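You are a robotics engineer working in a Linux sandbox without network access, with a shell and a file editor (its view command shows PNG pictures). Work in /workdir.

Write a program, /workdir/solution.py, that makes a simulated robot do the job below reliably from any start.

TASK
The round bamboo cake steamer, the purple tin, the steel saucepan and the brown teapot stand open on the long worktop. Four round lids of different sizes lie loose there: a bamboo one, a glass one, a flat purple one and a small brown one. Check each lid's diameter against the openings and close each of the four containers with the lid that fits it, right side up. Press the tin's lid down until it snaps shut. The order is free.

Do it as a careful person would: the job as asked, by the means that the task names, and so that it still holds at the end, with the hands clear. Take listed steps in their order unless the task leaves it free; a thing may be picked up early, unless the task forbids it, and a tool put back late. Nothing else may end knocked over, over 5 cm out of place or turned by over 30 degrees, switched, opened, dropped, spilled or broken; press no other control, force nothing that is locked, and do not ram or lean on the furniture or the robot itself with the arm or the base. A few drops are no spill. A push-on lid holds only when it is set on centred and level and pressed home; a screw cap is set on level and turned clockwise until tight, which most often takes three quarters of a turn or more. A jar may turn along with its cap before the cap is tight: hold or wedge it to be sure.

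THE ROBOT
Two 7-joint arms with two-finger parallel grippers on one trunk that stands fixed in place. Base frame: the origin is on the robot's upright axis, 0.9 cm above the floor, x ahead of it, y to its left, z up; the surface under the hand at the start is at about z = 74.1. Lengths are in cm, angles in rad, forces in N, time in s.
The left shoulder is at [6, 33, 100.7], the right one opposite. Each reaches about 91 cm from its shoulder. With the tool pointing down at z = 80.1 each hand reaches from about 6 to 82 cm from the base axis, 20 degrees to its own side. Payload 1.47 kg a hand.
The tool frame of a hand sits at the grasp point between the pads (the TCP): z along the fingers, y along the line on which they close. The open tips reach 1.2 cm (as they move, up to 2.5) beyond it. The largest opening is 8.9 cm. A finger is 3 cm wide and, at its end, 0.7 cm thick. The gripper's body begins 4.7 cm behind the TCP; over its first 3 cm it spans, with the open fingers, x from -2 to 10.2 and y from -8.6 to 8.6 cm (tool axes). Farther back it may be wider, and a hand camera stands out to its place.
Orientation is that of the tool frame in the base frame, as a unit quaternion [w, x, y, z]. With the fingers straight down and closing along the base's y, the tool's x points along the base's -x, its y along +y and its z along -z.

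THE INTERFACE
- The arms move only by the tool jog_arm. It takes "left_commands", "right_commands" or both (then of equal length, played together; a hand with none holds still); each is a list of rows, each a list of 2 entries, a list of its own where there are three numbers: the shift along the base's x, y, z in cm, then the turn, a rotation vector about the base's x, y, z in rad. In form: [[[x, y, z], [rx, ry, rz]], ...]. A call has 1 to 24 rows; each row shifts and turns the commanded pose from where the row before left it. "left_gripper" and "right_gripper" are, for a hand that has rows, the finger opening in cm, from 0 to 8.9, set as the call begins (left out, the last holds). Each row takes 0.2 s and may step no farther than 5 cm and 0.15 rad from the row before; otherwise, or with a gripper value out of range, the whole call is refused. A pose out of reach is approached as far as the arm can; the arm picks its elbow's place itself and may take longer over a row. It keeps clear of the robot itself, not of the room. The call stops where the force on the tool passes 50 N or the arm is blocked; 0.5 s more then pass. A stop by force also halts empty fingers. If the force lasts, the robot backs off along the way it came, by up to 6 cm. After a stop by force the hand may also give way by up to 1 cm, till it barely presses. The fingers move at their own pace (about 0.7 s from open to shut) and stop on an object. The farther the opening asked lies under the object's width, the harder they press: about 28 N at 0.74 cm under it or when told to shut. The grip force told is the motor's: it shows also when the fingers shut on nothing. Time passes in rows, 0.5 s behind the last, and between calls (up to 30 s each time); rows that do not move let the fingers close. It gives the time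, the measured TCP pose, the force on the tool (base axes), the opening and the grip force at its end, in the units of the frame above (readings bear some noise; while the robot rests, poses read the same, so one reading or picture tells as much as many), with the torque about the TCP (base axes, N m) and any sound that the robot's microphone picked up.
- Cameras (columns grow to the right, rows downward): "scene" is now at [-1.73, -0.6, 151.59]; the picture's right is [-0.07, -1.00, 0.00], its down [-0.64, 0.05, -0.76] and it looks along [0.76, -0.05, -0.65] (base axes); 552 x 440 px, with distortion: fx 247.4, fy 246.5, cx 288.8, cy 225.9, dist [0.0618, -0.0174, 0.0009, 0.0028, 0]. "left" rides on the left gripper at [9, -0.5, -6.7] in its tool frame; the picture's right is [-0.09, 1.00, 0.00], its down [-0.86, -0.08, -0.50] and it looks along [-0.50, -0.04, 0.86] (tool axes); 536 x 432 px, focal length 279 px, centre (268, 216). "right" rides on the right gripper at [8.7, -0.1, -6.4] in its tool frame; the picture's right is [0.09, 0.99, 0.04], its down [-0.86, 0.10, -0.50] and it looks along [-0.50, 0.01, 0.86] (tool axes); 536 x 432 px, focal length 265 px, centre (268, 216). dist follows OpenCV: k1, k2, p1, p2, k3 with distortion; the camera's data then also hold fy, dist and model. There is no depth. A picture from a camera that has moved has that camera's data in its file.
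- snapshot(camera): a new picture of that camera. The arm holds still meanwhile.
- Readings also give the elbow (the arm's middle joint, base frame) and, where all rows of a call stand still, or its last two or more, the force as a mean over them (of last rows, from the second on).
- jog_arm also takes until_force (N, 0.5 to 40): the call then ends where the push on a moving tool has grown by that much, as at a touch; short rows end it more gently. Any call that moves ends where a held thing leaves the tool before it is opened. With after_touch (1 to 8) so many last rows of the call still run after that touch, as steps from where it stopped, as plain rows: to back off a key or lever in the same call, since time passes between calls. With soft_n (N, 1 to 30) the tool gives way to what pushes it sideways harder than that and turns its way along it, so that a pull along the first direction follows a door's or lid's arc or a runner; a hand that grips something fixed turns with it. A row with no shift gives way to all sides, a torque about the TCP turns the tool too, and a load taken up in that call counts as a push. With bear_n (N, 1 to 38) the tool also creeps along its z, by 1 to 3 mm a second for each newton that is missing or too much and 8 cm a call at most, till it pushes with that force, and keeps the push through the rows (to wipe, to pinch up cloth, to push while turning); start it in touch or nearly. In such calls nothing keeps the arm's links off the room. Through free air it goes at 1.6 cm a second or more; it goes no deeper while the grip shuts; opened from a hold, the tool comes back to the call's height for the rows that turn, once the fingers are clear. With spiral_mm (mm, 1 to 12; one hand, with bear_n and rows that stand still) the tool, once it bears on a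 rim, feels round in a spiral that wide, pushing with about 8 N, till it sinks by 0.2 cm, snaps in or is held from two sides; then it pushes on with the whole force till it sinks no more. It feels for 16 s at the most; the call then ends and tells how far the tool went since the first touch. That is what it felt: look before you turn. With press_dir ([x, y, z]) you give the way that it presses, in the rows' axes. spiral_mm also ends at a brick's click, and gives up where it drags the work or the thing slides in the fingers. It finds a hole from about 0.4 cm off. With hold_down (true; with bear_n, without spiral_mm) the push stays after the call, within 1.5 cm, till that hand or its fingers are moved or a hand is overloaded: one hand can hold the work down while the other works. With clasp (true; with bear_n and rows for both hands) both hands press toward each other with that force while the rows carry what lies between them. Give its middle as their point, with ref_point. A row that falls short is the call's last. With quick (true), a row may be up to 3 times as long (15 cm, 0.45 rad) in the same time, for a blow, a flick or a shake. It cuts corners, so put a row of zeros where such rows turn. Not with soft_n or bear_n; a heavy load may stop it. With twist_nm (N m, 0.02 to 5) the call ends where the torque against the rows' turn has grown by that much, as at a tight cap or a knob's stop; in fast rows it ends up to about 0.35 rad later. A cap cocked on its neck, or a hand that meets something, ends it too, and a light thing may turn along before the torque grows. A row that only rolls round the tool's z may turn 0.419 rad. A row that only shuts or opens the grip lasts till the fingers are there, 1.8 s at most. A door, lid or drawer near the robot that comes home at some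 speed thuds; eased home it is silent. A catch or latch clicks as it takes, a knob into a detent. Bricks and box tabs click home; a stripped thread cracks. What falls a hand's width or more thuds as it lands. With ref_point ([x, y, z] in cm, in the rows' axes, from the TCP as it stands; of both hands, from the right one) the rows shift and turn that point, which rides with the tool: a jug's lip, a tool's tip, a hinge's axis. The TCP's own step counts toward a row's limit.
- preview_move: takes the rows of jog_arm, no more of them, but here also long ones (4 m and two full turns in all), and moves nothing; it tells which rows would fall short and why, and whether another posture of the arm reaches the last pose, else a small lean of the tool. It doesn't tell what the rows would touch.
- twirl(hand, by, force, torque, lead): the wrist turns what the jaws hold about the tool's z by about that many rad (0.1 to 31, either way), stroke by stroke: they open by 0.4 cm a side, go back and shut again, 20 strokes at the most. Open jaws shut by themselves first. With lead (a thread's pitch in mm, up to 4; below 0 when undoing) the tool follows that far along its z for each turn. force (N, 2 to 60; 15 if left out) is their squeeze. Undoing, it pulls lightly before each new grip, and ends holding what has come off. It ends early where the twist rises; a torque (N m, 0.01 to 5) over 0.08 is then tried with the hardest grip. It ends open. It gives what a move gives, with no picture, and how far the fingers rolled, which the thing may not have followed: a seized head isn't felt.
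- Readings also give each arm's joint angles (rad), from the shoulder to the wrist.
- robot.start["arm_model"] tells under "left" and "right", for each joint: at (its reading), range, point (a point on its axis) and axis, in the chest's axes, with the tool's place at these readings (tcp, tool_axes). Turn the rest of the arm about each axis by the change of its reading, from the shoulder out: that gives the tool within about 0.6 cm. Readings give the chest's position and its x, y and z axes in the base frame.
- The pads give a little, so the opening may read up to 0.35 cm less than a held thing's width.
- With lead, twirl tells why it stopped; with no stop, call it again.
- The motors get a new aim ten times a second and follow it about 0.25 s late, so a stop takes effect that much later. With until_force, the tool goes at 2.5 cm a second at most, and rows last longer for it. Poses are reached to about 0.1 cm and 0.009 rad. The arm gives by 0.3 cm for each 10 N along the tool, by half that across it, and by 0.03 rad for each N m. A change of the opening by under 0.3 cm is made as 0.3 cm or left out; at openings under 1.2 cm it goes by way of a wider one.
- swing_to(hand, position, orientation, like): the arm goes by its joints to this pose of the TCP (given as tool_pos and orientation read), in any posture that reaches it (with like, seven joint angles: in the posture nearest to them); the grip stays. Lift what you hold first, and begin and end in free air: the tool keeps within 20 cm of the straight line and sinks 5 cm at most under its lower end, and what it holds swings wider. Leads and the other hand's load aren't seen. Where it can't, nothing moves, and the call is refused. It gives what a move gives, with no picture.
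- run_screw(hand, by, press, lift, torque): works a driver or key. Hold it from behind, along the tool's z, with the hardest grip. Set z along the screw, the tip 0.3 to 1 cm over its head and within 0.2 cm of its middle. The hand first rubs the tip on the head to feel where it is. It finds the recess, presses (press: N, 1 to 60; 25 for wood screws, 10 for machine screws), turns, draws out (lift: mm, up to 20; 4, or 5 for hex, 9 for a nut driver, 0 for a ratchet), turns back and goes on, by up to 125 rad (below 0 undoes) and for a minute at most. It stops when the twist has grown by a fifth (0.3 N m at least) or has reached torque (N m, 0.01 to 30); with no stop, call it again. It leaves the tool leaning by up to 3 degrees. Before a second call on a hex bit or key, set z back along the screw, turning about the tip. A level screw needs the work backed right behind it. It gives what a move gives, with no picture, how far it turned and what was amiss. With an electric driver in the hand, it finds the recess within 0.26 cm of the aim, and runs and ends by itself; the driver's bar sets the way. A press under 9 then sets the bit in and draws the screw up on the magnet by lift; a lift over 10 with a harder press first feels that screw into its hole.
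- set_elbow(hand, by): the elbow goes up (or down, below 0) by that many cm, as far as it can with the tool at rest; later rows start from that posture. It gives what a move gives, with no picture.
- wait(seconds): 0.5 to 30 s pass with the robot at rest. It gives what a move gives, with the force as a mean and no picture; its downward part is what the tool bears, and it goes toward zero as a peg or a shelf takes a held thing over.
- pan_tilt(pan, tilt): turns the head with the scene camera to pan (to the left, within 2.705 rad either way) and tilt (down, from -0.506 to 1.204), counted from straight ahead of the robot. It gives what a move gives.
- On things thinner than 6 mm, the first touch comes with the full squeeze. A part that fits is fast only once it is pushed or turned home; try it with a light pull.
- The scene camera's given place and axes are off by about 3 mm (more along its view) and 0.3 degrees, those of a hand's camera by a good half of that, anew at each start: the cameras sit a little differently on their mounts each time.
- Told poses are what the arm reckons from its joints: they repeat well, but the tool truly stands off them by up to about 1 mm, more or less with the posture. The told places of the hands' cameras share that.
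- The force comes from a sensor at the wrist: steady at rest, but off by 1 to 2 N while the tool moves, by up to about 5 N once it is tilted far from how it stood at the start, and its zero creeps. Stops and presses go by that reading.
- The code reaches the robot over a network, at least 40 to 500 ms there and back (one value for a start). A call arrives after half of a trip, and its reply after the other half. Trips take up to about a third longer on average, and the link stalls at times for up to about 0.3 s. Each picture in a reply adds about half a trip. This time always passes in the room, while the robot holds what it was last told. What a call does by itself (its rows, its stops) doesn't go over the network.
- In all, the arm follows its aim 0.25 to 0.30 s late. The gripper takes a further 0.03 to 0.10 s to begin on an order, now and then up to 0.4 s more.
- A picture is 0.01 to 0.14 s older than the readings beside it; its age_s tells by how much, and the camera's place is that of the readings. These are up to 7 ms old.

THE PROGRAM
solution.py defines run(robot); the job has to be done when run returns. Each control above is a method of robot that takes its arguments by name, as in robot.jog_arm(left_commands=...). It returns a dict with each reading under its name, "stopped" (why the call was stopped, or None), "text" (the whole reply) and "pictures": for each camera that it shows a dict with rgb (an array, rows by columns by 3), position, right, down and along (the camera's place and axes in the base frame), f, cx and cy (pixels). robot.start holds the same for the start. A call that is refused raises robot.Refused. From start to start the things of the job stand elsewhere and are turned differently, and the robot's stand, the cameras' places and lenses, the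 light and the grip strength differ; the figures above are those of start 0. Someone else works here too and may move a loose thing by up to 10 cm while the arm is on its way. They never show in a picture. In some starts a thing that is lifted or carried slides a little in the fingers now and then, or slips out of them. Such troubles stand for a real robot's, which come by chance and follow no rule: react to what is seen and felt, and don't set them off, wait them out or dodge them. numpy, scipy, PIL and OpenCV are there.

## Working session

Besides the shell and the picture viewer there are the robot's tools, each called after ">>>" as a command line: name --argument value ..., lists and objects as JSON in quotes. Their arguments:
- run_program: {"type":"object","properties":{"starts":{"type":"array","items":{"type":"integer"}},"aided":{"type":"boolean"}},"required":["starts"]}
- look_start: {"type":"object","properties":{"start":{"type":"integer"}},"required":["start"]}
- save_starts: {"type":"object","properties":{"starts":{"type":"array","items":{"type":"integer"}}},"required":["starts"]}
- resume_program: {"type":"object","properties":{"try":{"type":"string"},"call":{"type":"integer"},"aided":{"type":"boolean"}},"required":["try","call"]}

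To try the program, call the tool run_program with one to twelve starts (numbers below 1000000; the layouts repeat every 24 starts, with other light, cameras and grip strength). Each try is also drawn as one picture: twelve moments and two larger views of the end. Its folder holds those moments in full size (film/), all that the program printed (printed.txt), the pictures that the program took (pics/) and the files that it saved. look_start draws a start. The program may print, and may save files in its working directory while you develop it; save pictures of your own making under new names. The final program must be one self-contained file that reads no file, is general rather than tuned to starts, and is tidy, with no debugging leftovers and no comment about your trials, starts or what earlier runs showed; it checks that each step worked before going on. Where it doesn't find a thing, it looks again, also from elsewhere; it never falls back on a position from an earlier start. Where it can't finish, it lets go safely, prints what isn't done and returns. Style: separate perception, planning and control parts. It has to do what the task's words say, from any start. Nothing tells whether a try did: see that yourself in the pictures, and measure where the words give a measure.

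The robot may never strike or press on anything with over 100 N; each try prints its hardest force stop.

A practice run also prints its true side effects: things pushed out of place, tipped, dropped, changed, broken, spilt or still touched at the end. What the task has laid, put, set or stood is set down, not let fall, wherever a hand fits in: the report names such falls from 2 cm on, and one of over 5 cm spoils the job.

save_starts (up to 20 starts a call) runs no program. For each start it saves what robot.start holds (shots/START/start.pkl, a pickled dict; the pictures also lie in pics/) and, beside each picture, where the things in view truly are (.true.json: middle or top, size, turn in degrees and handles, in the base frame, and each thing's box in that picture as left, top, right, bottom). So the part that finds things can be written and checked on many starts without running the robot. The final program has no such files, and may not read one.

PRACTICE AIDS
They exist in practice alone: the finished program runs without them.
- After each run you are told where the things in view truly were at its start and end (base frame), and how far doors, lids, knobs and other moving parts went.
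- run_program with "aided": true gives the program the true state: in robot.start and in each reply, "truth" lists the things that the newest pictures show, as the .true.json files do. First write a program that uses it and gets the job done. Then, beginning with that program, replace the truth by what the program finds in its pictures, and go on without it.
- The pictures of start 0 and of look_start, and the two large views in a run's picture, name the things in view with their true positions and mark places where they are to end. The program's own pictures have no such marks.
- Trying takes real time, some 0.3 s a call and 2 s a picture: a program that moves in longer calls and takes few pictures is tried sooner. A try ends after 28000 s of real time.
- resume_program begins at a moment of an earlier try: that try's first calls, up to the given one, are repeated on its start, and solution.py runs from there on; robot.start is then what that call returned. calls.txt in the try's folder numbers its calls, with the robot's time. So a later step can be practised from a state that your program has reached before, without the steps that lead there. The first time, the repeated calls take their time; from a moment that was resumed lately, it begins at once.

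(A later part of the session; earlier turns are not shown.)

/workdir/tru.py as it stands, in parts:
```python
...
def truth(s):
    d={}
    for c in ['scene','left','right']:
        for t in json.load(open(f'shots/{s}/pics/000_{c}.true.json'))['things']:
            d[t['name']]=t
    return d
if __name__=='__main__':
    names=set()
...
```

View /workdir/v/m0.png

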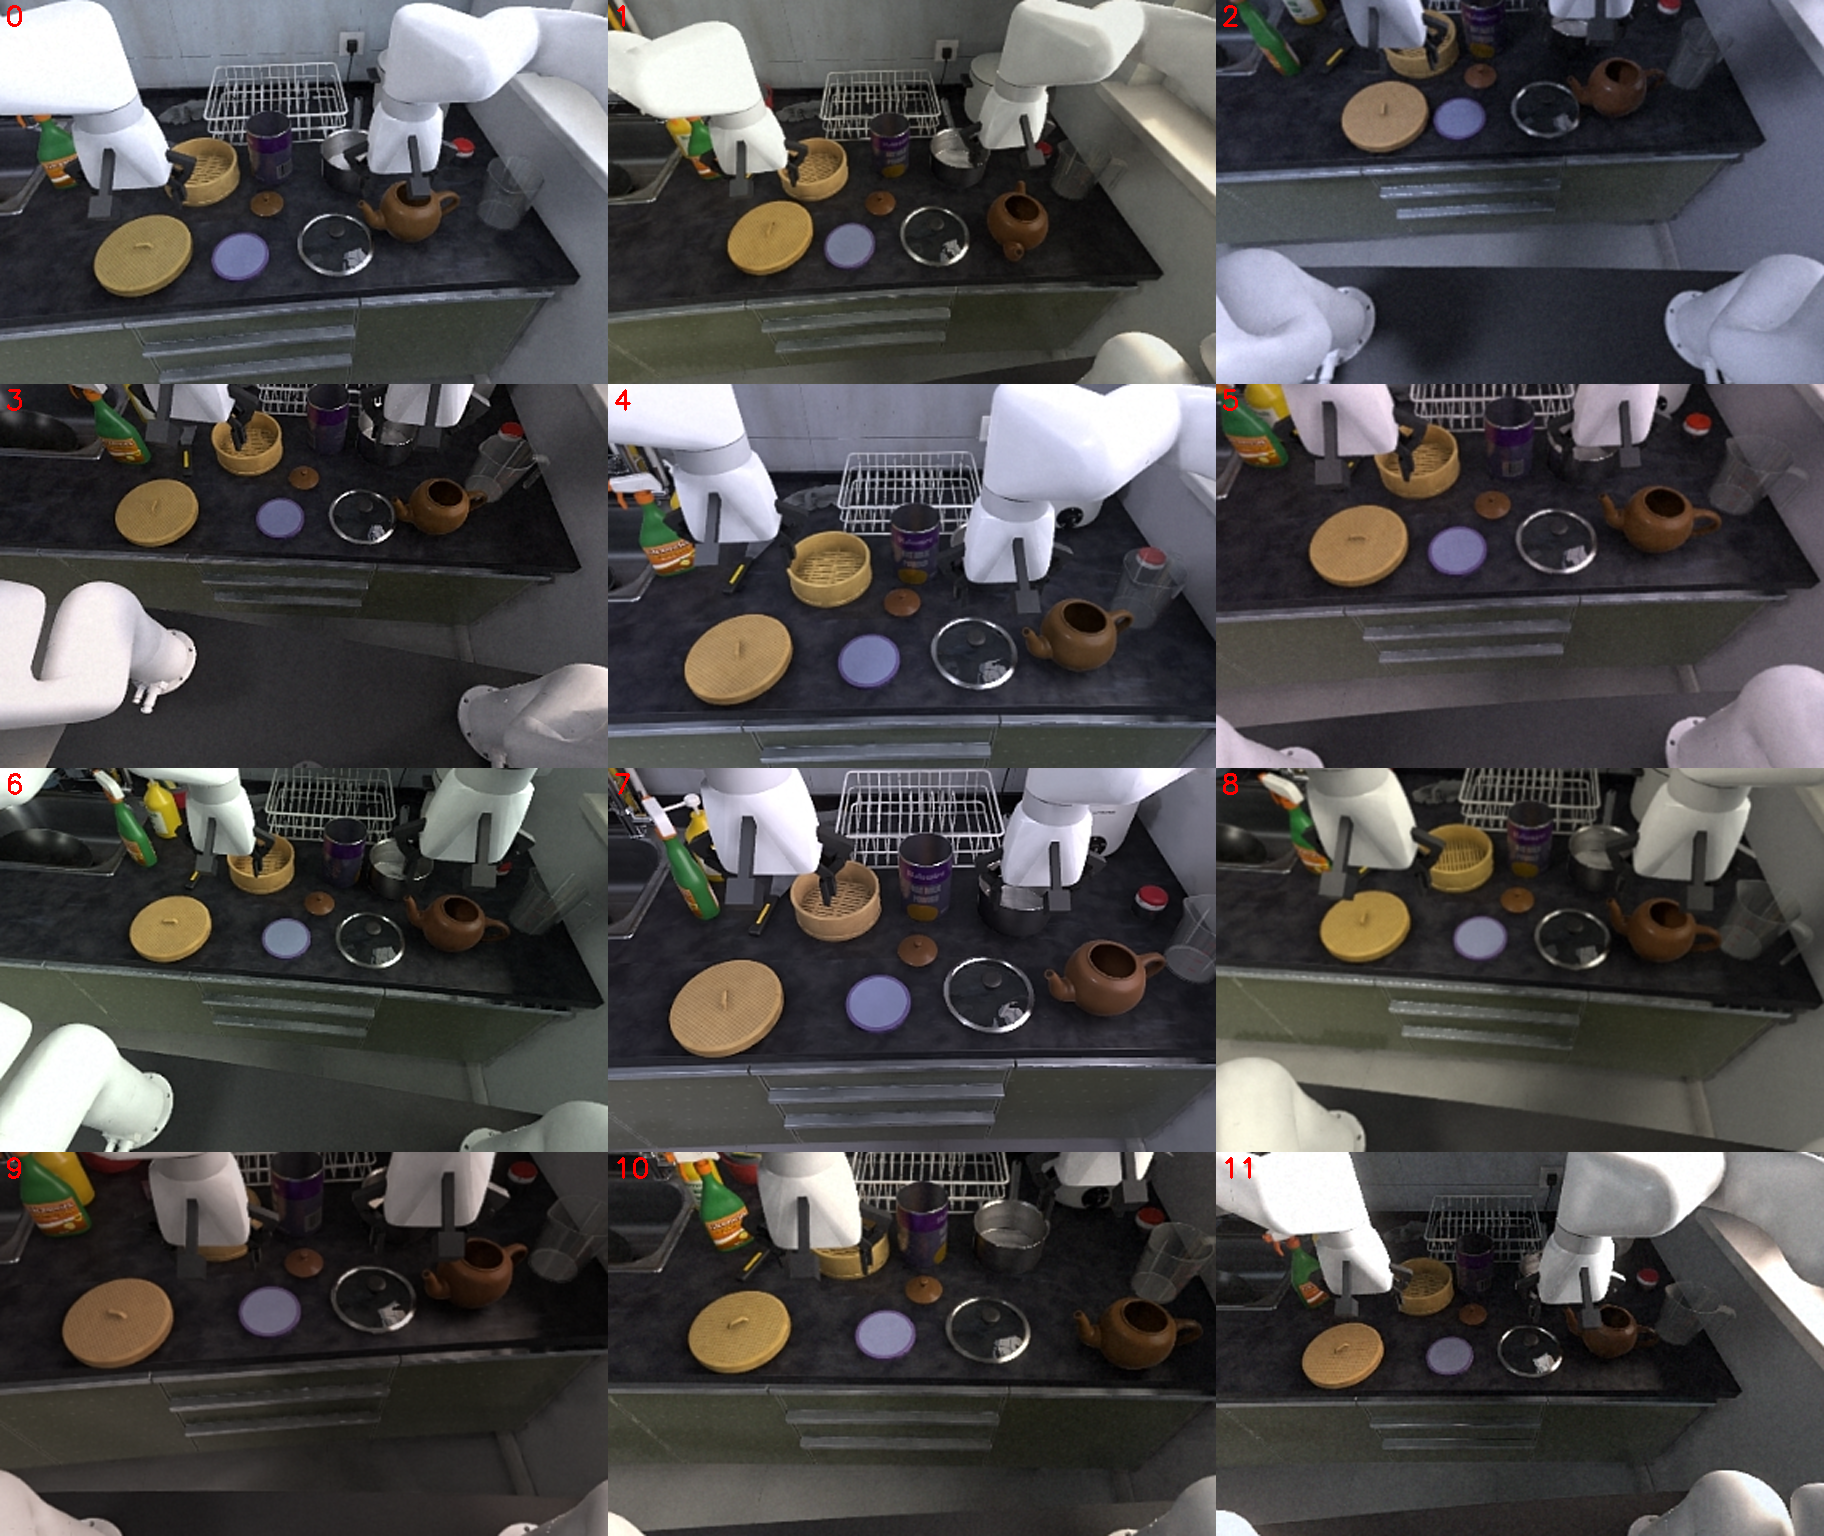

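```bash
cd /workdir; cat > base.py <<'E'
import numpy as np, cv2
from scipy.spatial.transform import Rotation as Rot
DOWN=np.diag([-1.,1.,-1.])
def rv(*v): return Rot.from_rotvec(np.array(v,float).ravel()).as_matrix()
def Rz(a): return rv(0,0,a)
def Ry(a): return rv(0,a,0)
def Rx(a): return rv(a,0,0)
class B:
    def __init__(s,robot):
        s.r=robot; s.st=robot.start; s.truth={}; s.upd(robot.start)
    def upd(s,r):
        s.st=r
        t=r.get('truth')
        if t:
            if isinstance(t,dict): t=t.get('things',[])
            for x in t: s.truth[x['name']]=x
        return r
    def pose(s,h):
        q=s.st[h+'_orientation']; return np.array(s.st[h+'_tool_pos'],float),Rot.from_quat([q[1],q[2],q[3],q[0]]).as_matrix()
    def show(s,tag='',hs=('left','right')):
        print(tag,'t',s.st['time_s'],'stopped',s.st['stopped'],s.st.get('sound',''))
        for h in hs: print('   ',h,s.st[h+'_tool_pos'],'F',s.st[h+'_force'],'M',s.st[h+'_moment'],'w',s.st[h+'_grip_width'],s.st[h+'_grip_force'])
    def move(s,goals,grip=None,step=4.5,turn=0.14,still=0,**kw):
        d={}
        n=1
        for h,(p,R) in goals.items():
            p0,R0=s.pose(h)
            if p is None: p=p0
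            if R is None: R=R0
            dp=np.array(p,float)-p0; dr=Rot.from_matrix(R@R0.T).as_rotvec()
            d[h]=(dp,dr); n=max(n,int(np.ceil(np.linalg.norm(dp)/step)),int(np.ceil(np.linalg.norm(dr)/turn)))
        rows={h:[[list(dp/n),list(dr/n)]]*n+[[[0,0,0],[0,0,0]]]*still for h,(dp,dr) in d.items()}
        for i in range(0,n+still,24):
            a={h+'_commands':r[i:i+24] for h,r in rows.items()}
            for h,g in (grip or {}).items(): a[h+'_gripper']=g
            s.upd(s.r.jog_arm(**a,**kw))
            if s.st['stopped']: break
        return s.st
    def snap(s,c):
        r=s.r.snapshot(camera=c)
        t=r.get('truth')
        if t:
            if isinstance(t,dict): t=t.get('things',[])
            for x in t: s.truth[x['name']]=x
        return r
E
cat > e1.py <<'E'
def run(robot):
    b=B(robot)
    print(type(robot.start['truth']))
    T=b.truth
    def view(h,name,dist,yaw=0,pitch=0,off=(0,0)):
        t=T[name]; c=np.array([t['centre'][0]+off[0],t['centre'][1]+off[1],t['foot_top_z'][1]])
        R=Rz(yaw)@Ry(pitch)@DOWN
        d=R@np.array([-0.35,0,0.937])
        p=c-d*dist-R@np.array([9,0,-6.6])
        b.move({h:(p,R)}); b.show(name,[h]); print(p)
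        print(list(b.st.keys()), list(b.st['pictures'].keys()))
        r=b.snap(h)
        return r
    r=view('left','tin lid',20)
    print(r.keys()); print(r['text']); print(b.st['text'])
    view('left','tin lid',26,pitch=-0.6)
    view('left','steamer lid',24)
    b.move({'left':([60,25,100],DOWN)})
    view('left','bamboo steamer',26)
    b.move({'left':([70,25,104],DOWN)})
    view('left','purple milk powder tin',20)
    b.move({'left':([60,10,104],DOWN)})
    view('left','teapot lid',22)
    b.move({'left':([45,30,104],DOWN)})
    view('right','saucepan lid',24)
    b.move({'right':([50,-20,104],DOWN)})
    view('right','teapot',22)
    view('right','saucepan',26,off=(-8,1.7))
    b.snap('scene')
E
cat base.py e1.py > solution.py
```

```text
(no output)
```

>>> run_program --starts '[0]' --aided true

```text
start 0: the program ran to its end; ended at 26 s after 24 calls; force stops 0; side effects: none; picture: runs/003_start0/film.png
truly, at the start (base frame, cm): steamer lid middle [55.1, 33.9, 76.7], turned -89.0 degrees; bamboo steamer middle [80.0, 25.3, 77.7], turned -103.0 degrees; purple milk powder tin middle [82.3, 6.1, 82.5], turned -175.0 degrees; teapot lid middle [69.0, 7.4, 76.1], turned 9.0 degrees; teapot middle [59.5, -26.5, 80.0], turned -81.0 degrees; saucepan lid middle [55.6, -9.1, 77.0], turned -89.0 degrees; saucepan middle [87.8, -17.9, 79.0], turned -12.0 degrees; tin lid middle [53.3, 12.9, 74.7], turned -89.0 degrees
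truly, at the end (base frame, cm): steamer lid middle [55.1, 33.9, 76.7], turned -89.0 degrees; bamboo steamer middle [80.0, 25.3, 77.7], turned -103.0 degrees; purple milk powder tin middle [82.3, 6.1, 82.5], turned -175.0 degrees; teapot lid middle [69.0, 7.4, 76.1], turned 9.0 degrees; teapot middle [59.5, -26.5, 80.0], turned -81.0 degrees; saucepan lid middle [55.6, -9.1, 77.0], turned -89.0 degrees; saucepan middle [87.8, -17.9, 79.0], turned -12.0 degrees; tin lid middle [53.3, 12.9, 74.7], turned -89.0 degrees; rice cooker heat dial middle [95.2, -39.6, 79.3], turned to 210.0 degrees (shut 210.0, open 0.0); dial middle [83.7, -48.3, 78.9], turned to 0.0 degrees (shut 0.0, open 355.0); measuring jug middle [63.3, -51.6, 81.4], turned -39.0 degrees; kitchen timer middle [83.7, -48.3, 75.8], turned -65.0 degrees; rice cooker lid middle [108.3, -39.5, 95.6], turned -89.0 degrees
truly, parts that move: top drawer slides from 0 (shut) to 380 (open) mm: 0 at the start, 0 to 0 on the way, 0 at the end; middle drawer slides from 0 (shut) to 380 (open) mm: 0 at the start, 0 to 0 on the way, 0 at the end; spray bottle trigger turns from 0 (shut) to 20 (open) degrees: -0 at the start, -0 to -0 on the way, -0 at the end; dial turns from 0 (shut) to 355 (open) degrees: 0 at the start, 0 to 0 on the way, 0 at the end; rice cooker heat dial turns from 210 (shut) to 0 (open) degrees: 210 at the start, 210 to 210 on the way, 210 at the end
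n', 'chest axes', 'head pan, tilt', 'truth', 'pictures'] []
teapot lid t 15.6 stopped None 
    left [69.34, 7.79, 93.24] F [0.0, 0.6, 0.1] M [-0.1, 0.0, 0.0] w 8.88 0.1
[70.3    7.4   92.114]
['stopped', 'text', 'time_s', 'left_tool_pos', 'left_orientation', 'left_force', 'left_moment', 'left_grip_width', 'left_grip_force', 'left_joint angles', 'left_elbow', 'left hand out of reach, approached as far as the arm can', 'right_tool_pos', 'right_orientation', 'right_force', 'right_moment', 'right_grip_width', 'right_grip_force', 'right_joint angles', 'right_elbow', "left joints allow a turn about the tool's z of", 'chest position', 'chest axes', 'head pan, tilt', 'truth', 'pictures'] []
saucepan lid t 19.7 stopped None 
    right [56.23, -9.05, 95.92] F [0.4, -0.2, -0.1] M [0.03, 0.05, 0.0] w 8.88 0.0
[56.2   -9.1   95.888]
['stopped', 'text', 'time_s', 'left_tool_pos', 'left_orientation', 'left_force', 'left_moment', 'left_grip_width', 'left_grip_force', 'left_joint angles', 'left_elbow', 'right_tool_pos', 'right_orientation', 'right_force', 'right_moment', 'right_grip_width', 'right_grip_force', 'right_joint angles', 'right_elbow', "right joints allow a turn about the tool's z of", 'chest position', 'chest axes', 'head pan, tilt', 'truth', 'pictures'] []
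teapot t 24.0 stopped None 
    right [60.79, -26.58, 100.0] F [-0.1, 0.1, -0.1] M [-0.01, -0.02, 0.0] w 8.88 0.0
[ 60.8   -26.5   100.014]
['stopped', 'text', 'time_s', 'left_tool_pos', 'left_orientation', 'left_force', 'left_moment', 'left_grip_width', 'left_grip_force', 'left_joint angles', 'left_elbow', 'right_tool_pos', 'right_orientation', 'right_force', 'right_moment', 'right_grip_width', 'right_grip_force', 'right_joint angles', 'right_elbow', "right joints allow a turn about the tool's z of", 'chest position', 'chest axes', 'head pan, tilt', 'truth', 'pictures'] []
saucepan t 26.1 stopped None 
    right [72.12, -20.44, 100.89] F [0.4, -0.3, -0.1] M [0.03, 0.07, -0.01] w 8.88 0.0
[ 79.7   -16.2   101.662]
['stopped', 'text', 'time_s', 'left_tool_pos', 'left_orientation', 'left_force', 'left_moment', 'left_grip_width', 'left_grip_force', 'left_joint angles', 'left_elbow', 'right_tool_pos', 'right_orientation', 'right_force', 'right_moment', 'right_grip_width', 'right_grip_force', 'right_joint angles', 'right_elbow', 'right hand out of reach, approached as far as the arm can', "right joints allow a turn about the tool's z of", 'chest position', 'chest axes', 'head pan, tilt', 'truth', 'pictures'] []
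```

```bash
cd /workdir; ls runs/003_start0 runs/003_start0/pics runs/003_start0/film; grep -v "^\['stopped" runs/003_start0/printed.txt | cut -c1-400
```

```text
runs/003_start0:
calls.txt
film
film.png
pics
printed.txt
solution.py

runs/003_start0/film:
00_0s.png
01_5s.png
02_5s.png
03_12s.png
04_12s.png
05_18s.png
06_18s.png
07_24s.png
08_24s.png
09_26s.png
10_26s.png
11_26s.png

runs/003_start0/pics:
000_left.json
000_left.png
000_right.json
000_right.png
000_scene.json
000_scene.png
002_left.json
002_left.png
004_left.json
004_left.png
007_left.json
007_left.png
010_left.json
010_left.png
014_left.json
014_left.png
017_left.json
017_left.png
021_right.json
021_right.png
025_right.json
025_right.png
027_right.json
027_right.png
028_scene.json
028_scene.png
<class 'list'>
tin lid t 1.8 stopped None 
    left [55.3, 12.88, 87.49] F [0.0, 0.0, 0.4] M [-0.02, 0.0, 0.0] w 8.88 0.1
[55.3  12.9  87.44]
dict_keys(['stopped', 'text', 'taken', 'truth', 'pictures'])
taken
time_s: 1.8
left_tool_pos: [55.3, 12.88, 87.49]
left_orientation: [-0.002, 0.0, 1.0, 0.001]
left_force: [0.0, 0.0, 0.4]
left_moment: [-0.02, 0.0, 0.0]
left_grip_width: 8.88
left_grip_force: 0.1
left_joint angles: [2.515, -0.688, -1.927, 1.874, -0.724, 1.117, -2.272]
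left_elbow: [25.09, 40.69, 122.19]
right_tool_pos: [43.29, -16.45, 105.97]
right_orientation: [0.0, 0.0, 1.0, 0.0]
right_force: [-0.2, -0.4, 0.1]
right_moment: [0.06, -0.03, 0.0]
right_grip_width: 8.88
right_grip_force: 0.0
right_joint angles: [1.621, -0.496, -0.96, 2.009, -0.405, 1.443, -2.363]
right_elbow: [10.9, -44.1, 127.89]
left joints allow a turn about the tool's z of: [0.873, -5.585]
chest position: [0.01, -0.02, 100.71]
chest axes: [[1.0, -0.0001, 0.0], [0.0001, 1.0, 0.0], [0.0, 0.0, 1.0]]
head pan, tilt: [-0.072, 0.702]
tin lid t 3.5 stopped None 
    left [43.21, 12.86, 89.8] F [0.2, -0.6, 0.2] M [0.09, 0.03, 0.01] w 8.88 0.1
[43.18828683 12.9        89.90314694]
steamer lid t 5.4 stopped None 
    left [55.69, 33.96, 95.04] F [0.1, 0.2, 0.1] M [-0.03, 0.0, 0.0] w 8.88 0.1
[55.7   33.9   95.088]
bamboo steamer t 8.5 stopped None 
    left [73.76, 25.24, 99.18] F [0.2, 0.5, 0.1] M [-0.07, 0.02, 0.0] w 8.88 0.0
[79.9   25.3   98.962]
purple milk powder tin t 12.0 stopped None 
    left [71.4, 23.07, 104.0] F [0.0, 0.0, 0.2] M [0.0, -0.01, -0.01] w 8.88 0.1
[ 84.3    6.1  103.04]
teapot lid t 15.6 stopped None 
    left [69.34, 7.79, 93.24] F [0.0, 0.6, 0.1] M [-0.1, 0.0, 0.0] w 8.88 0.1
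[70.3    7.4   92.114]
saucepan lid t 19.7 stopped None 
    right [56.23, -9.05, 95.92] F [0.4, -0.2, -0.1] M [0.03, 0.05, 0.0] w 8.88 0.0
[56.2   -9.1   95.888]
teapot t 24.0 stopped None 
    right [60.79, -26.58, 100.0] F [-0.1, 0.1, -0.1] M [-0.01, -0.02, 0.0] w 8.88 0.0
[ 60.8   -26.5   100.014]
saucepan t 26.1 stopped None 
    right [72.12, -20.44, 100.89] F [0.4, -0.3, -0.1] M [0.03, 0.07, -0.01] w 8.88 0.0
[ 79.7   -16.2   101.662]
```

```bash
cd /workdir; cat > mont.py <<'E'
import sys,cv2,numpy as np
def mont(files,out,cols=3,sc=1.0,rot=True):
    ims=[]
    for f in files:
        im=cv2.imread(f) if isinstance(f,str) else f
        if rot and isinstance(f,str) and ('_left' in f or '_right' in f): im=cv2.rotate(im,cv2.ROTATE_180)
        if sc!=1: im=cv2.resize(im,None,fx=sc,fy=sc,interpolation=cv2.INTER_CUBIC if sc>1 else cv2.INTER_AREA)
        im=np.ascontiguousarray(im)
        if isinstance(f,str): cv2.putText(im,f.split('/')[-1][:-4],(5,18),0,0.55,(0,0,255),1)
        ims.append(im)
    H=max(i.shape[0] for i in ims);W=max(i.shape[1] for i in ims)
    ims=[cv2.copyMakeBorder(i,0,H-i.shape[0],0,W-i.shape[1],cv2.BORDER_CONSTANT) for i in ims]
    cols=min(cols,len(ims))
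    while len(ims)%cols: ims.append(np.zeros_like(ims[0]))
    cv2.imwrite(out,np.vstack([np.hstack(ims[i:i+cols]) for i in range(0,len(ims),cols)]))
if __name__=='__main__':
    mont(sys.argv[4:],sys.argv[1],int(sys.argv[2]),float(sys.argv[3]))
E
p=runs/003_start0/pics; python3 mont.py v/a.png 3 1.2 $p/002*png $p/004*png $p/007*png $p/010*png $p/014*png $p/017*png $p/021*png $p/025*png $p/027*png
```

```text
(no output)
```

View /workdir/v/a.png

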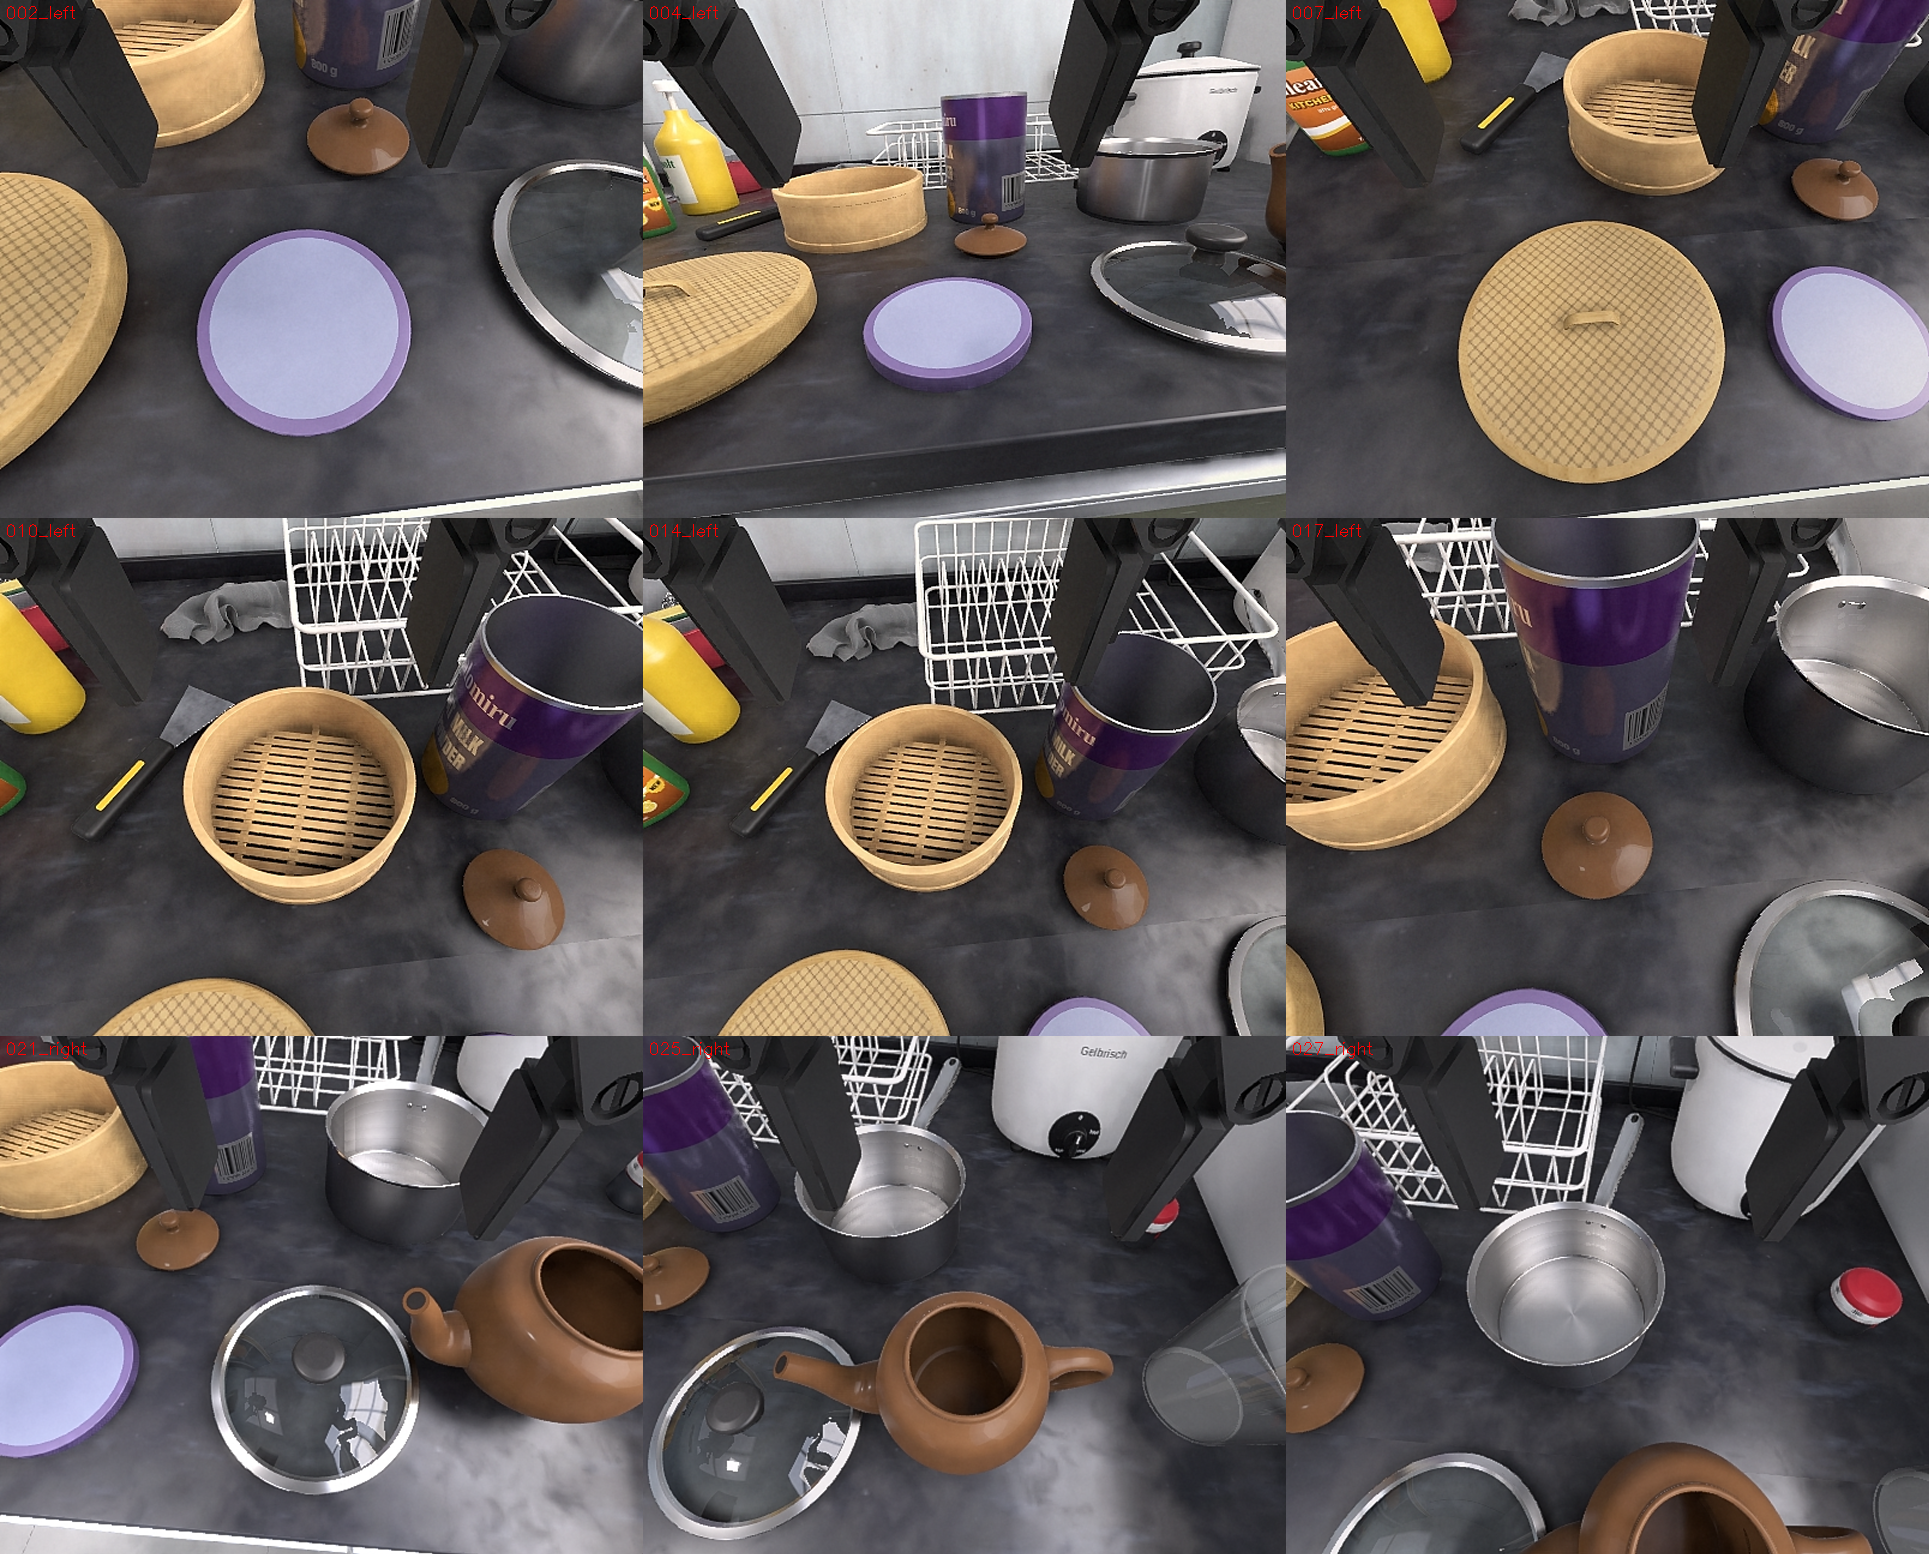

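View /workdir/runs/003_start0/film.png

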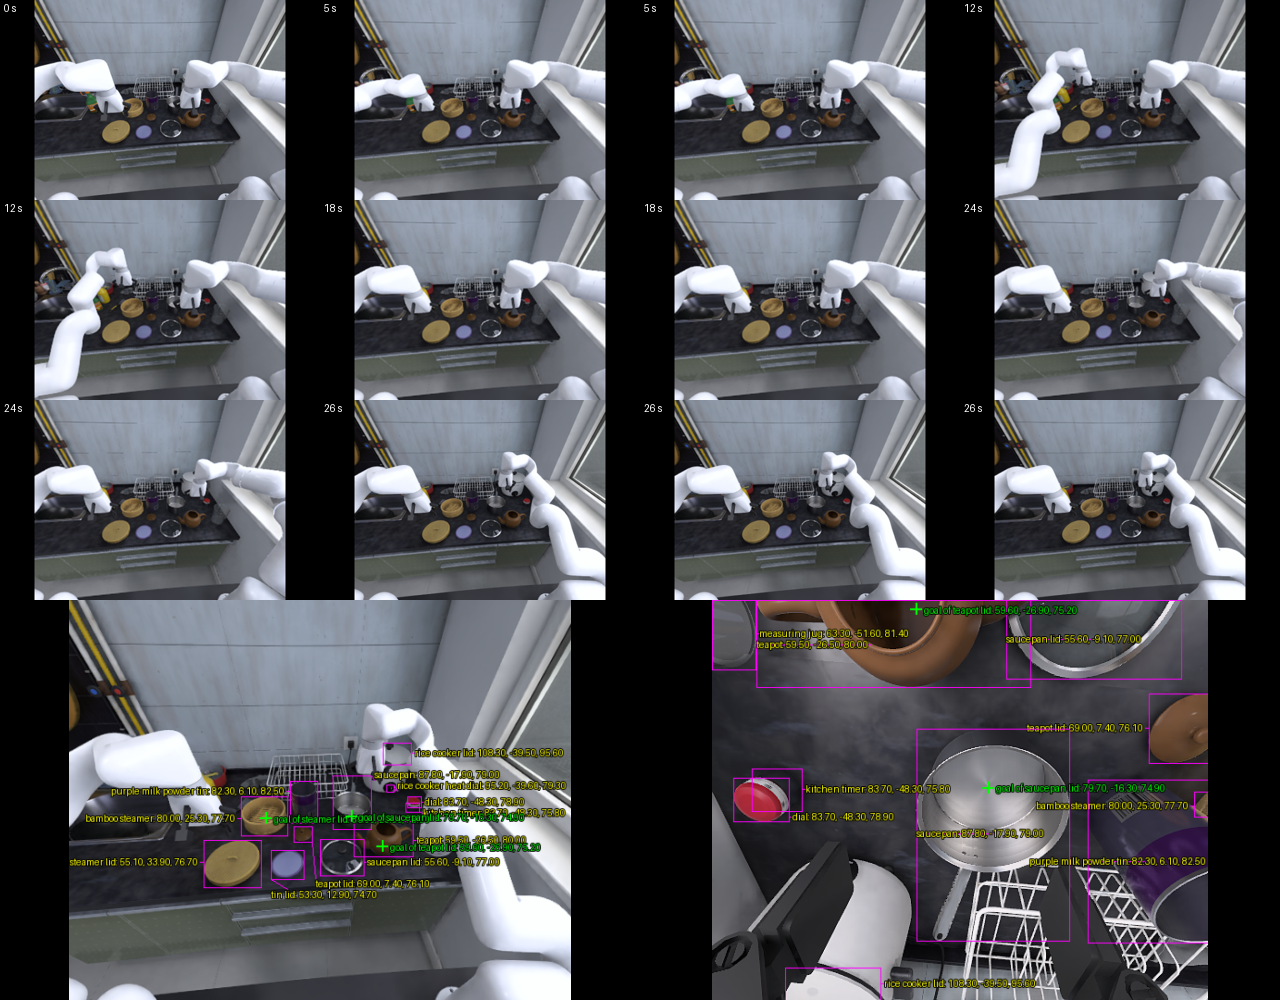

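```bash
cd /workdir; cat >> base.py <<'E'
UP=np.diag([1.,-1.,-1.])
SH={'left':np.array([6,33,100.7]),'right':np.array([6,-33,100.7])}
def ori(yaw,tilt,roll=0): return Rz(yaw)@Rx(roll)@Ry(-tilt)@UP
def tip(w): return 1.2+np.sqrt(5.5**2-(w/2-0.9)**2)-4.204
def reach(h,p,R):
    z=R[:,2]; d=np.array(p)-24.7*z-SH[h]; a=d@z; bb=np.linalg.norm(d-a*z); return np.hypot(a,bb-7.6)
def flip(b):
    rows=[[[0,0,0],[0,0,np.pi/8]]]*8
    b.upd(b.r.jog_arm(left_commands=rows,right_commands=rows)); print(b.st['text'])
D=np.pi/180
Z=np.array([0,0,1.])
E
cat > e2.py <<'E'
def run(robot):
    b=B(robot); T=b.truth
    flip(b)
    zt=T['tin lid']['foot_top_z'][0]
    b.move({'left':([50,22,108],ori(0,30*D)),'right':([50,-18,108],ori(0,30*D))}); print(b.st['text'])
    for c in ('left','right','scene'): b.snap(c)
    def look(h,c,yaw,tilt,dist):
        R=ori(yaw,tilt); d=R@np.array([-0.35,0,0.937])
        p=np.array(c)-d*dist-R@np.array([9,0,-6.6])
        b.move({h:(p,R)}); b.show('look',[h]); print(p); b.snap(h)
    def pick(h,name,yaw,tilt,zc,w,back=0):
        t=T[name]; R=ori(yaw,tilt); f=np.array([np.cos(yaw),np.sin(yaw),0])
        p=np.array([t['centre'][0],t['centre'][1],zt+zc+2.915])-back*f
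        b.move({h:(p+8*Z,R)},grip={h:w}); b.snap(h)
        b.move({h:(p,R)},until_force=4); b.show('down',[h]); print(p)
        b.move({h:(None,None)},grip={h:0},still=3); b.show('shut',[h]); b.snap(h)
        b.move({h:(p+5*Z,R)},step=1.5,still=3); b.show('lift',[h]); b.snap(h); print(T[name])
        return p,R
    def back(h,p,R,w):
        b.move({h:(p+20*Z,R)},step=3)
        b.move({h:(p+1*Z,R)},step=3)
        b.move({h:(p-0.3*Z,R)},step=0.2,until_force=4); b.show('back',[h])
        b.move({h:(None,None)},grip={h:w},still=3)
        b.move({h:(p+20*Z,R)})
    home={'left':([48,28,104],ori(0,30*D)),'right':([48,-24,104],ori(0,30*D))}
    p,R=pick('left','steamer lid',-89*D,30*D,3.9,4,0.6)
    b.move({'left':(p+20*Z,R)},step=3)
    b.move({'left':([55,15,108],ori(-40*D,30*D))},step=3); b.snap('left'); print(T['steamer lid'])
    look('right',[55,15,104],60*D,110*D,24)
    look('right',[55,15,103],60*D,125*D,24)
    b.move({'right':home['right']})
    back('left',p,R,4); b.move({'left':home['left']},grip={'left':8.9})
    p,R=pick('right','saucepan lid',20*D,30*D,3.9,7,0.5)
    b.move({'right':(p+20*Z,R)},step=3)
    b.move({'right':([55,-10,108],ori(40*D,30*D))},step=3); b.snap('right'); print(T['saucepan lid'])
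    look('left',[55,-10,104],-60*D,110*D,24)
    look('left',[55,-10,103],-60*D,125*D,24)
    b.move({'left':home['left']})
    back('right',p,R,7)
    p,R=pick('right','teapot lid',25*D,30*D,2.7,5,0.3)
    b.move({'right':(p+20*Z,R)},step=3)
    b.move({'right':([55,-10,108],ori(40*D,30*D))},step=3); b.snap('right'); print(T['teapot lid'])
    look('left',[55,-10,104],-60*D,110*D,17)
    look('left',[55,-10,103],-60*D,125*D,17)
    b.move({'left':home['left']})
    back('right',p,R,5)
E
cat base.py e2.py > solution.py
```

```text
(no output)
```

>>> run_program --starts '[0]' --aided true

```text
start 0: the program ran to its end; ended at 155 s after 82 calls; force stops 1, the hardest at 84 N; side effects: none; picture: runs/004_start0/film.png
truly, at the start (base frame, cm): steamer lid middle [55.1, 33.9, 76.7], turned -89.0 degrees; bamboo steamer middle [80.0, 25.3, 77.7], turned -103.0 degrees; purple milk powder tin middle [82.3, 6.1, 82.5], turned -175.0 degrees; teapot lid middle [69.0, 7.4, 76.1], turned 9.0 degrees; teapot middle [59.5, -26.5, 80.0], turned -81.0 degrees; saucepan lid middle [55.6, -9.1, 77.0], turned -89.0 degrees; saucepan middle [87.8, -17.9, 79.0], turned -12.0 degrees; tin lid middle [53.3, 12.9, 74.7], turned -89.0 degrees
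truly, at the end (base frame, cm): steamer lid middle [55.1, 33.9, 76.7], turned -89.0 degrees; bamboo steamer middle [80.0, 25.3, 77.7], turned -103.0 degrees; purple milk powder tin middle [82.3, 6.1, 82.5], turned -175.0 degrees; teapot lid middle [69.0, 7.4, 76.1], turned 9.0 degrees; teapot middle [59.5, -26.5, 80.0], turned -81.0 degrees; saucepan lid middle [55.6, -9.1, 77.0], turned -89.0 degrees; saucepan middle [87.8, -17.9, 79.0], turned -12.0 degrees; tin lid middle [53.3, 12.9, 74.7], turned -89.0 degrees
truly, parts that move: top drawer slides from 0 (shut) to 380 (open) mm: 0 at the start, 0 to 0 on the way, 0 at the end; middle drawer slides from 0 (shut) to 380 (open) mm: 0 at the start, 0 to 0 on the way, 0 at the end; right sink cupboard door turns from 0 (shut) to 88 (open) degrees: 0 at the start, 0 to 0 on the way, 0 at the end
.1, 0.3] M [-0.01, 0.0, 0.02] w 0.79 28.1
down t 33.9 stopped None 
    right [43.33, -16.46, 105.99] F [0.1, 0.1, -0.1] M [-0.02, 0.02, 0.0] w 7.01 0.0
[55.13015369 -9.27101007 80.915     ]
shut t 35.9 stopped None 
    right [43.33, -16.46, 105.99] F [0.0, -0.1, -0.2] M [0.01, 0.01, 0.0] w 0.0 16.0
lift t 36.8 stopped None 
    right [43.33, -16.46, 105.99] F [0.0, -0.1, -0.3] M [0.01, 0.0, 0.0] w 0.0 15.8
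{'name': 'saucepan lid', 'centre': [55.6, -9.1, 77.0], 'size': [18.0, 18.0, 5.8], 'yaw': -89.0, 'tilt': 0, 'foot_top_z': [74.1, 80.0], 'handles': [[55.6, -9.1, 79.4]]}
{'name': 'saucepan lid', 'centre': [55.6, -9.1, 77.0], 'size': [18.0, 18.0, 5.8], 'yaw': -89.0, 'tilt': 0, 'foot_top_z': [74.1, 80.0], 'handles': [[55.6, -9.1, 79.4]]}
look t 42.1 stopped None 
    left [47.6, 2.8, 98.07] F [2.6, 0.0, -1.5] M [-0.12, -0.3, -0.31] w 8.83 0.1
[47.63768786  2.75189868 98.00216839]
look t 43.3 stopped stopped in row 2 (left hand): the force on the tool passed its limit at 84 N (the readings are from after the stop); the commanded pose is now the measured one 
    left [48.04, 1.61, 95.67] F [4.0, 0.0, -2.4] M [-0.18, -0.46, -0.41] w 8.83 0.1
[48.66472909  0.97301109 93.39552635]
back t 81.5 stopped None 
    right [43.33, -16.47, 105.99] F [-0.1, 0.1, 0.1] M [-0.03, -0.01, 0.0] w 0.0 15.5
down t 86.6 stopped None 
    right [43.33, -16.47, 105.99] F [-0.1, 0.1, 0.2] M [-0.02, -0.02, 0.0] w 4.99 0.1
[68.72810766  7.27321452 79.715     ]
shut t 88.4 stopped None 
    right [43.33, -16.47, 105.99] F [-0.1, 0.2, 0.2] M [-0.05, -0.01, 0.0] w 0.0 22.9
lift t 90.2 stopped None 
    right [43.33, -16.47, 105.99] F [0.1, 0.2, 0.3] M [-0.04, 0.01, 0.0] w 0.0 22.8
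{'name': 'teapot lid', 'centre': [69.0, 7.4, 76.1], 'size': [8.6, 8.6, 4.0], 'yaw': 9.0, 'tilt': 0, 'foot_top_z': [74.1, 78.1], 'handles': [[69.0, 7.4, 77.7]]}
{'name': 'teapot lid', 'centre': [69.0, 7.4, 76.1], 'size': [8.6, 8.6, 4.0], 'yaw': 9.0, 'tilt': 0, 'foot_top_z': [74.1, 78.1], 'handles': [[69.0, 7.4, 77.7]]}
look t 95.2 stopped None 
    left [51.09, -3.36, 97.85] F [2.7, -0.2, -1.7] M [-0.16, -0.31, -0.31] w 8.83 0.1
[51.13838449 -3.31148574 97.94323159]
look t 96.4 stopped stopped in row 2 (left hand): the arm was blocked; the commanded pose is now the measured one 
    left [51.55, -3.84, 97.26] F [2.8, -0.1, -2.2] M [-0.19, -0.39, -0.3] w 8.83 0.1
[52.05376935 -4.89697883 95.15069169]
back t 152.3 stopped None 
    right [43.39, -16.5, 105.96] F [0.1, -0.1, 0.4] M [0.02, 0.01, -0.01] w 0.0 22.5
```

```bash
cd /workdir; head -70 runs/004_start0/printed.txt | cut -c1-300 | grep -v "moment\|grip_\|chest\|head pan"; head -12 runs/004_start0/calls.txt | cut -c1-300
```

```text
time_s: 1.7
left_tool_pos: [40.82, 21.88, 107.78]
left_orientation: [-0.002, 0.708, -0.706, -0.001]
left_force: [0.1, 0.3, 0.2]
left_joint angles: [1.204, -0.527, -0.675, 2.087, -0.325, 1.485, -0.942]
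left_elbow: [5.1, 44.6, 128.11]
right_tool_pos: [43.25, -16.28, 105.84]
right_orientation: [-0.001, -0.676, 0.737, 0.003]
right_force: [0.1, 0.3, -0.3]
right_joint angles: [2.916, -1.785, -0.44, 1.854, -1.459, 2.709, -3.061]
right_elbow: [35.41, -37.39, 99.12]
right hand out of reach, approached as far as the arm can: row 4 (row 4: joint 7 at its end (1 is at the shoulder); short by 0.0 cm and 0.087 rad)
left joints allow a turn about the tool's z of: [2.967, -4.363]
right joints allow a turn about the tool's z of: [6.283, 0.0]
time_s: 2.5
left_tool_pos: [41.5, 21.81, 107.9]
left_orientation: [0.001, 0.747, -0.665, 0.022]
left_force: [0.1, 0.1, -0.1]
left_joint angles: [1.169, -0.534, -0.663, 2.103, -0.312, 1.436, -0.848]
left_elbow: [4.5, 44.72, 128.01]
right_tool_pos: [43.33, -16.46, 105.97]
right_orientation: [-0.002, -0.674, 0.738, 0.001]
right_force: [-0.1, 0.1, -0.2]
right_joint angles: [2.913, -1.78, -0.442, 1.85, -1.461, 2.71, -3.061]
right_elbow: [35.41, -37.49, 99.19]
right hand out of reach, approached as far as the arm can: row 1 (row 1: joint 7 at its end (1 is at the shoulder); short by 0.6 cm and 0.14 rad)
left joints allow a turn about the tool's z of: [3.142, -4.189]
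right joints allow a turn about the tool's z of: [6.283, 0.0]
down t 8.8 stopped None 
    left [55.08, 34.43, 80.93] F [0.2, 0.8, 0.9] M [-0.12, 0.08, -0.03] w 4.01 0.0
[55.08952856 34.49990862 80.915     ]
shut t 10.6 stopped None 
    left [55.11, 34.57, 81.01] F [1.8, 1.4, 2.0] M [-0.14, 0.0, -0.01] w 0.79 27.6
lift t 12.7 stopped None 
    left [55.02, 34.42, 85.83] F [0.2, 0.3, -1.7] M [-0.07, 0.02, -0.01] w 0.79 27.1
{'name': 'steamer lid', 'centre': [55.0, 33.8, 81.5], 'size': [20.0, 20.0, 5.1], 'yaw': -89.0, 'tilt': 0, 'foot_top_z': [78.9, 84.1], 'handles': [[55.0, 33.8, 83.9]]}
{'name': 'steamer lid', 'centre': [55.5, 14.6, 103.6], 'size': [20.0, 20.0, 5.1], 'yaw': -40.0, 'tilt': 0, 'foot_top_z': [101.0, 106.2], 'handles': [[55.5, 14.6, 106.0]]}
look t 17.8 stopped None 
    right [43.33, -16.46, 105.98] F [-0.1, 0.2, 0.0] M [-0.03, 0.0, 0.0] w 8.88 0.0
[47.63768786  2.24810132 98.00216839]
look t 18.7 stopped None 
    right [43.33, -16.46, 105.98] F [-0.1, 0.1, 0.0] M [-0.01, -0.01, 0.0] w 8.88 0.0
[48.66472909  4.02698891 93.39552635]
back t 25.8 stopped stopped in row 7 (left hand): the force on the tool changed by as much as was asked; the commanded pose now lies on the row's line, as far along as the tool got 
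    left [55.1, 34.55, 81.0] F [-0.1, 0.1, 0.3] M [-0.01, 0.0, 0.02] w 0.79 28.1
down t 33.9 stopped None 
    right [43.33, -16.46, 105.99] F [0.1, 0.1, -0.1] M [-0.02, 0.02, 0.0] w 7.01 0.0
[55.13015369 -9.27101007 80.915     ]
shut t 35.9 stopped None 
    right [43.33, -16.46, 105.99] F [0.0, -0.1, -0.2] M [0.01, 0.01, 0.0] w 0.0 16.0
lift t 36.8 stopped None 
    right [43.33, -16.46, 105.99] F [0.0, -0.1, -0.3] M [0.01, 0.0, 0.0] w 0.0 15.8
1 1.7 s jog_arm
2 2.5 s jog_arm
3 2.6 s snapshot
4 2.8 s snapshot
5 2.9 s snapshot
6 4.9 s jog_arm
7 4.9 s snapshot
8 8.8 s jog_arm
9 10.6 s jog_arm
10 10.7 s snapshot
11 12.7 s jog_arm
12 12.8 s snapshot
```

```bash
cd /workdir; python3 - <<'E'
s=open('base.py').read()
s=s.replace("b.upd(b.r.jog_arm(left_commands=rows,right_commands=rows)); print(b.st['text'])","b.upd(b.r.jog_arm(left_commands=rows,right_commands=[[[0,0,0],[0,0,-np.pi/8]]]*8)); b.show('flip')")
s=s.replace("""            if s.st['stopped']: break
""","""            for k in s.st:
                if 'out of reach' in k: raise RuntimeError(k+str(s.st[k])+s.st['text'])
            if s.st['stopped']:
                if 'as was asked' not in s.st['stopped']: raise RuntimeError(s.st['text'])
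                break
""")
s=s.replace("""s.st[h+'_grip_force'])""","""s.st[h+'_grip_force'],'q',np.round(s.st[h+'_joint angles'],2).tolist(),'el',np.round(s.st[h+'_elbow']).tolist())
        for k in s.st:
            if not (k.startswith('left_') or k.startswith('right_') or k in ('stopped','text','time_s','truth','pictures') or 'allow' in k or 'chest' in k or 'head' in k): print('    *',k,s.st[k])""")
s=s.replace("'stopped',s.st['stopped'],s.st.get('sound','')","(s.st['stopped'] or '')[:70]")
open('base.py','w').write(s)
s=open('e2.py').read().replace("print(b.st['text'])","b.show('survey')")
open('e2.py','w').write(s)
E
cat base.py e2.py > solution.py
```

```text
(no output)
```

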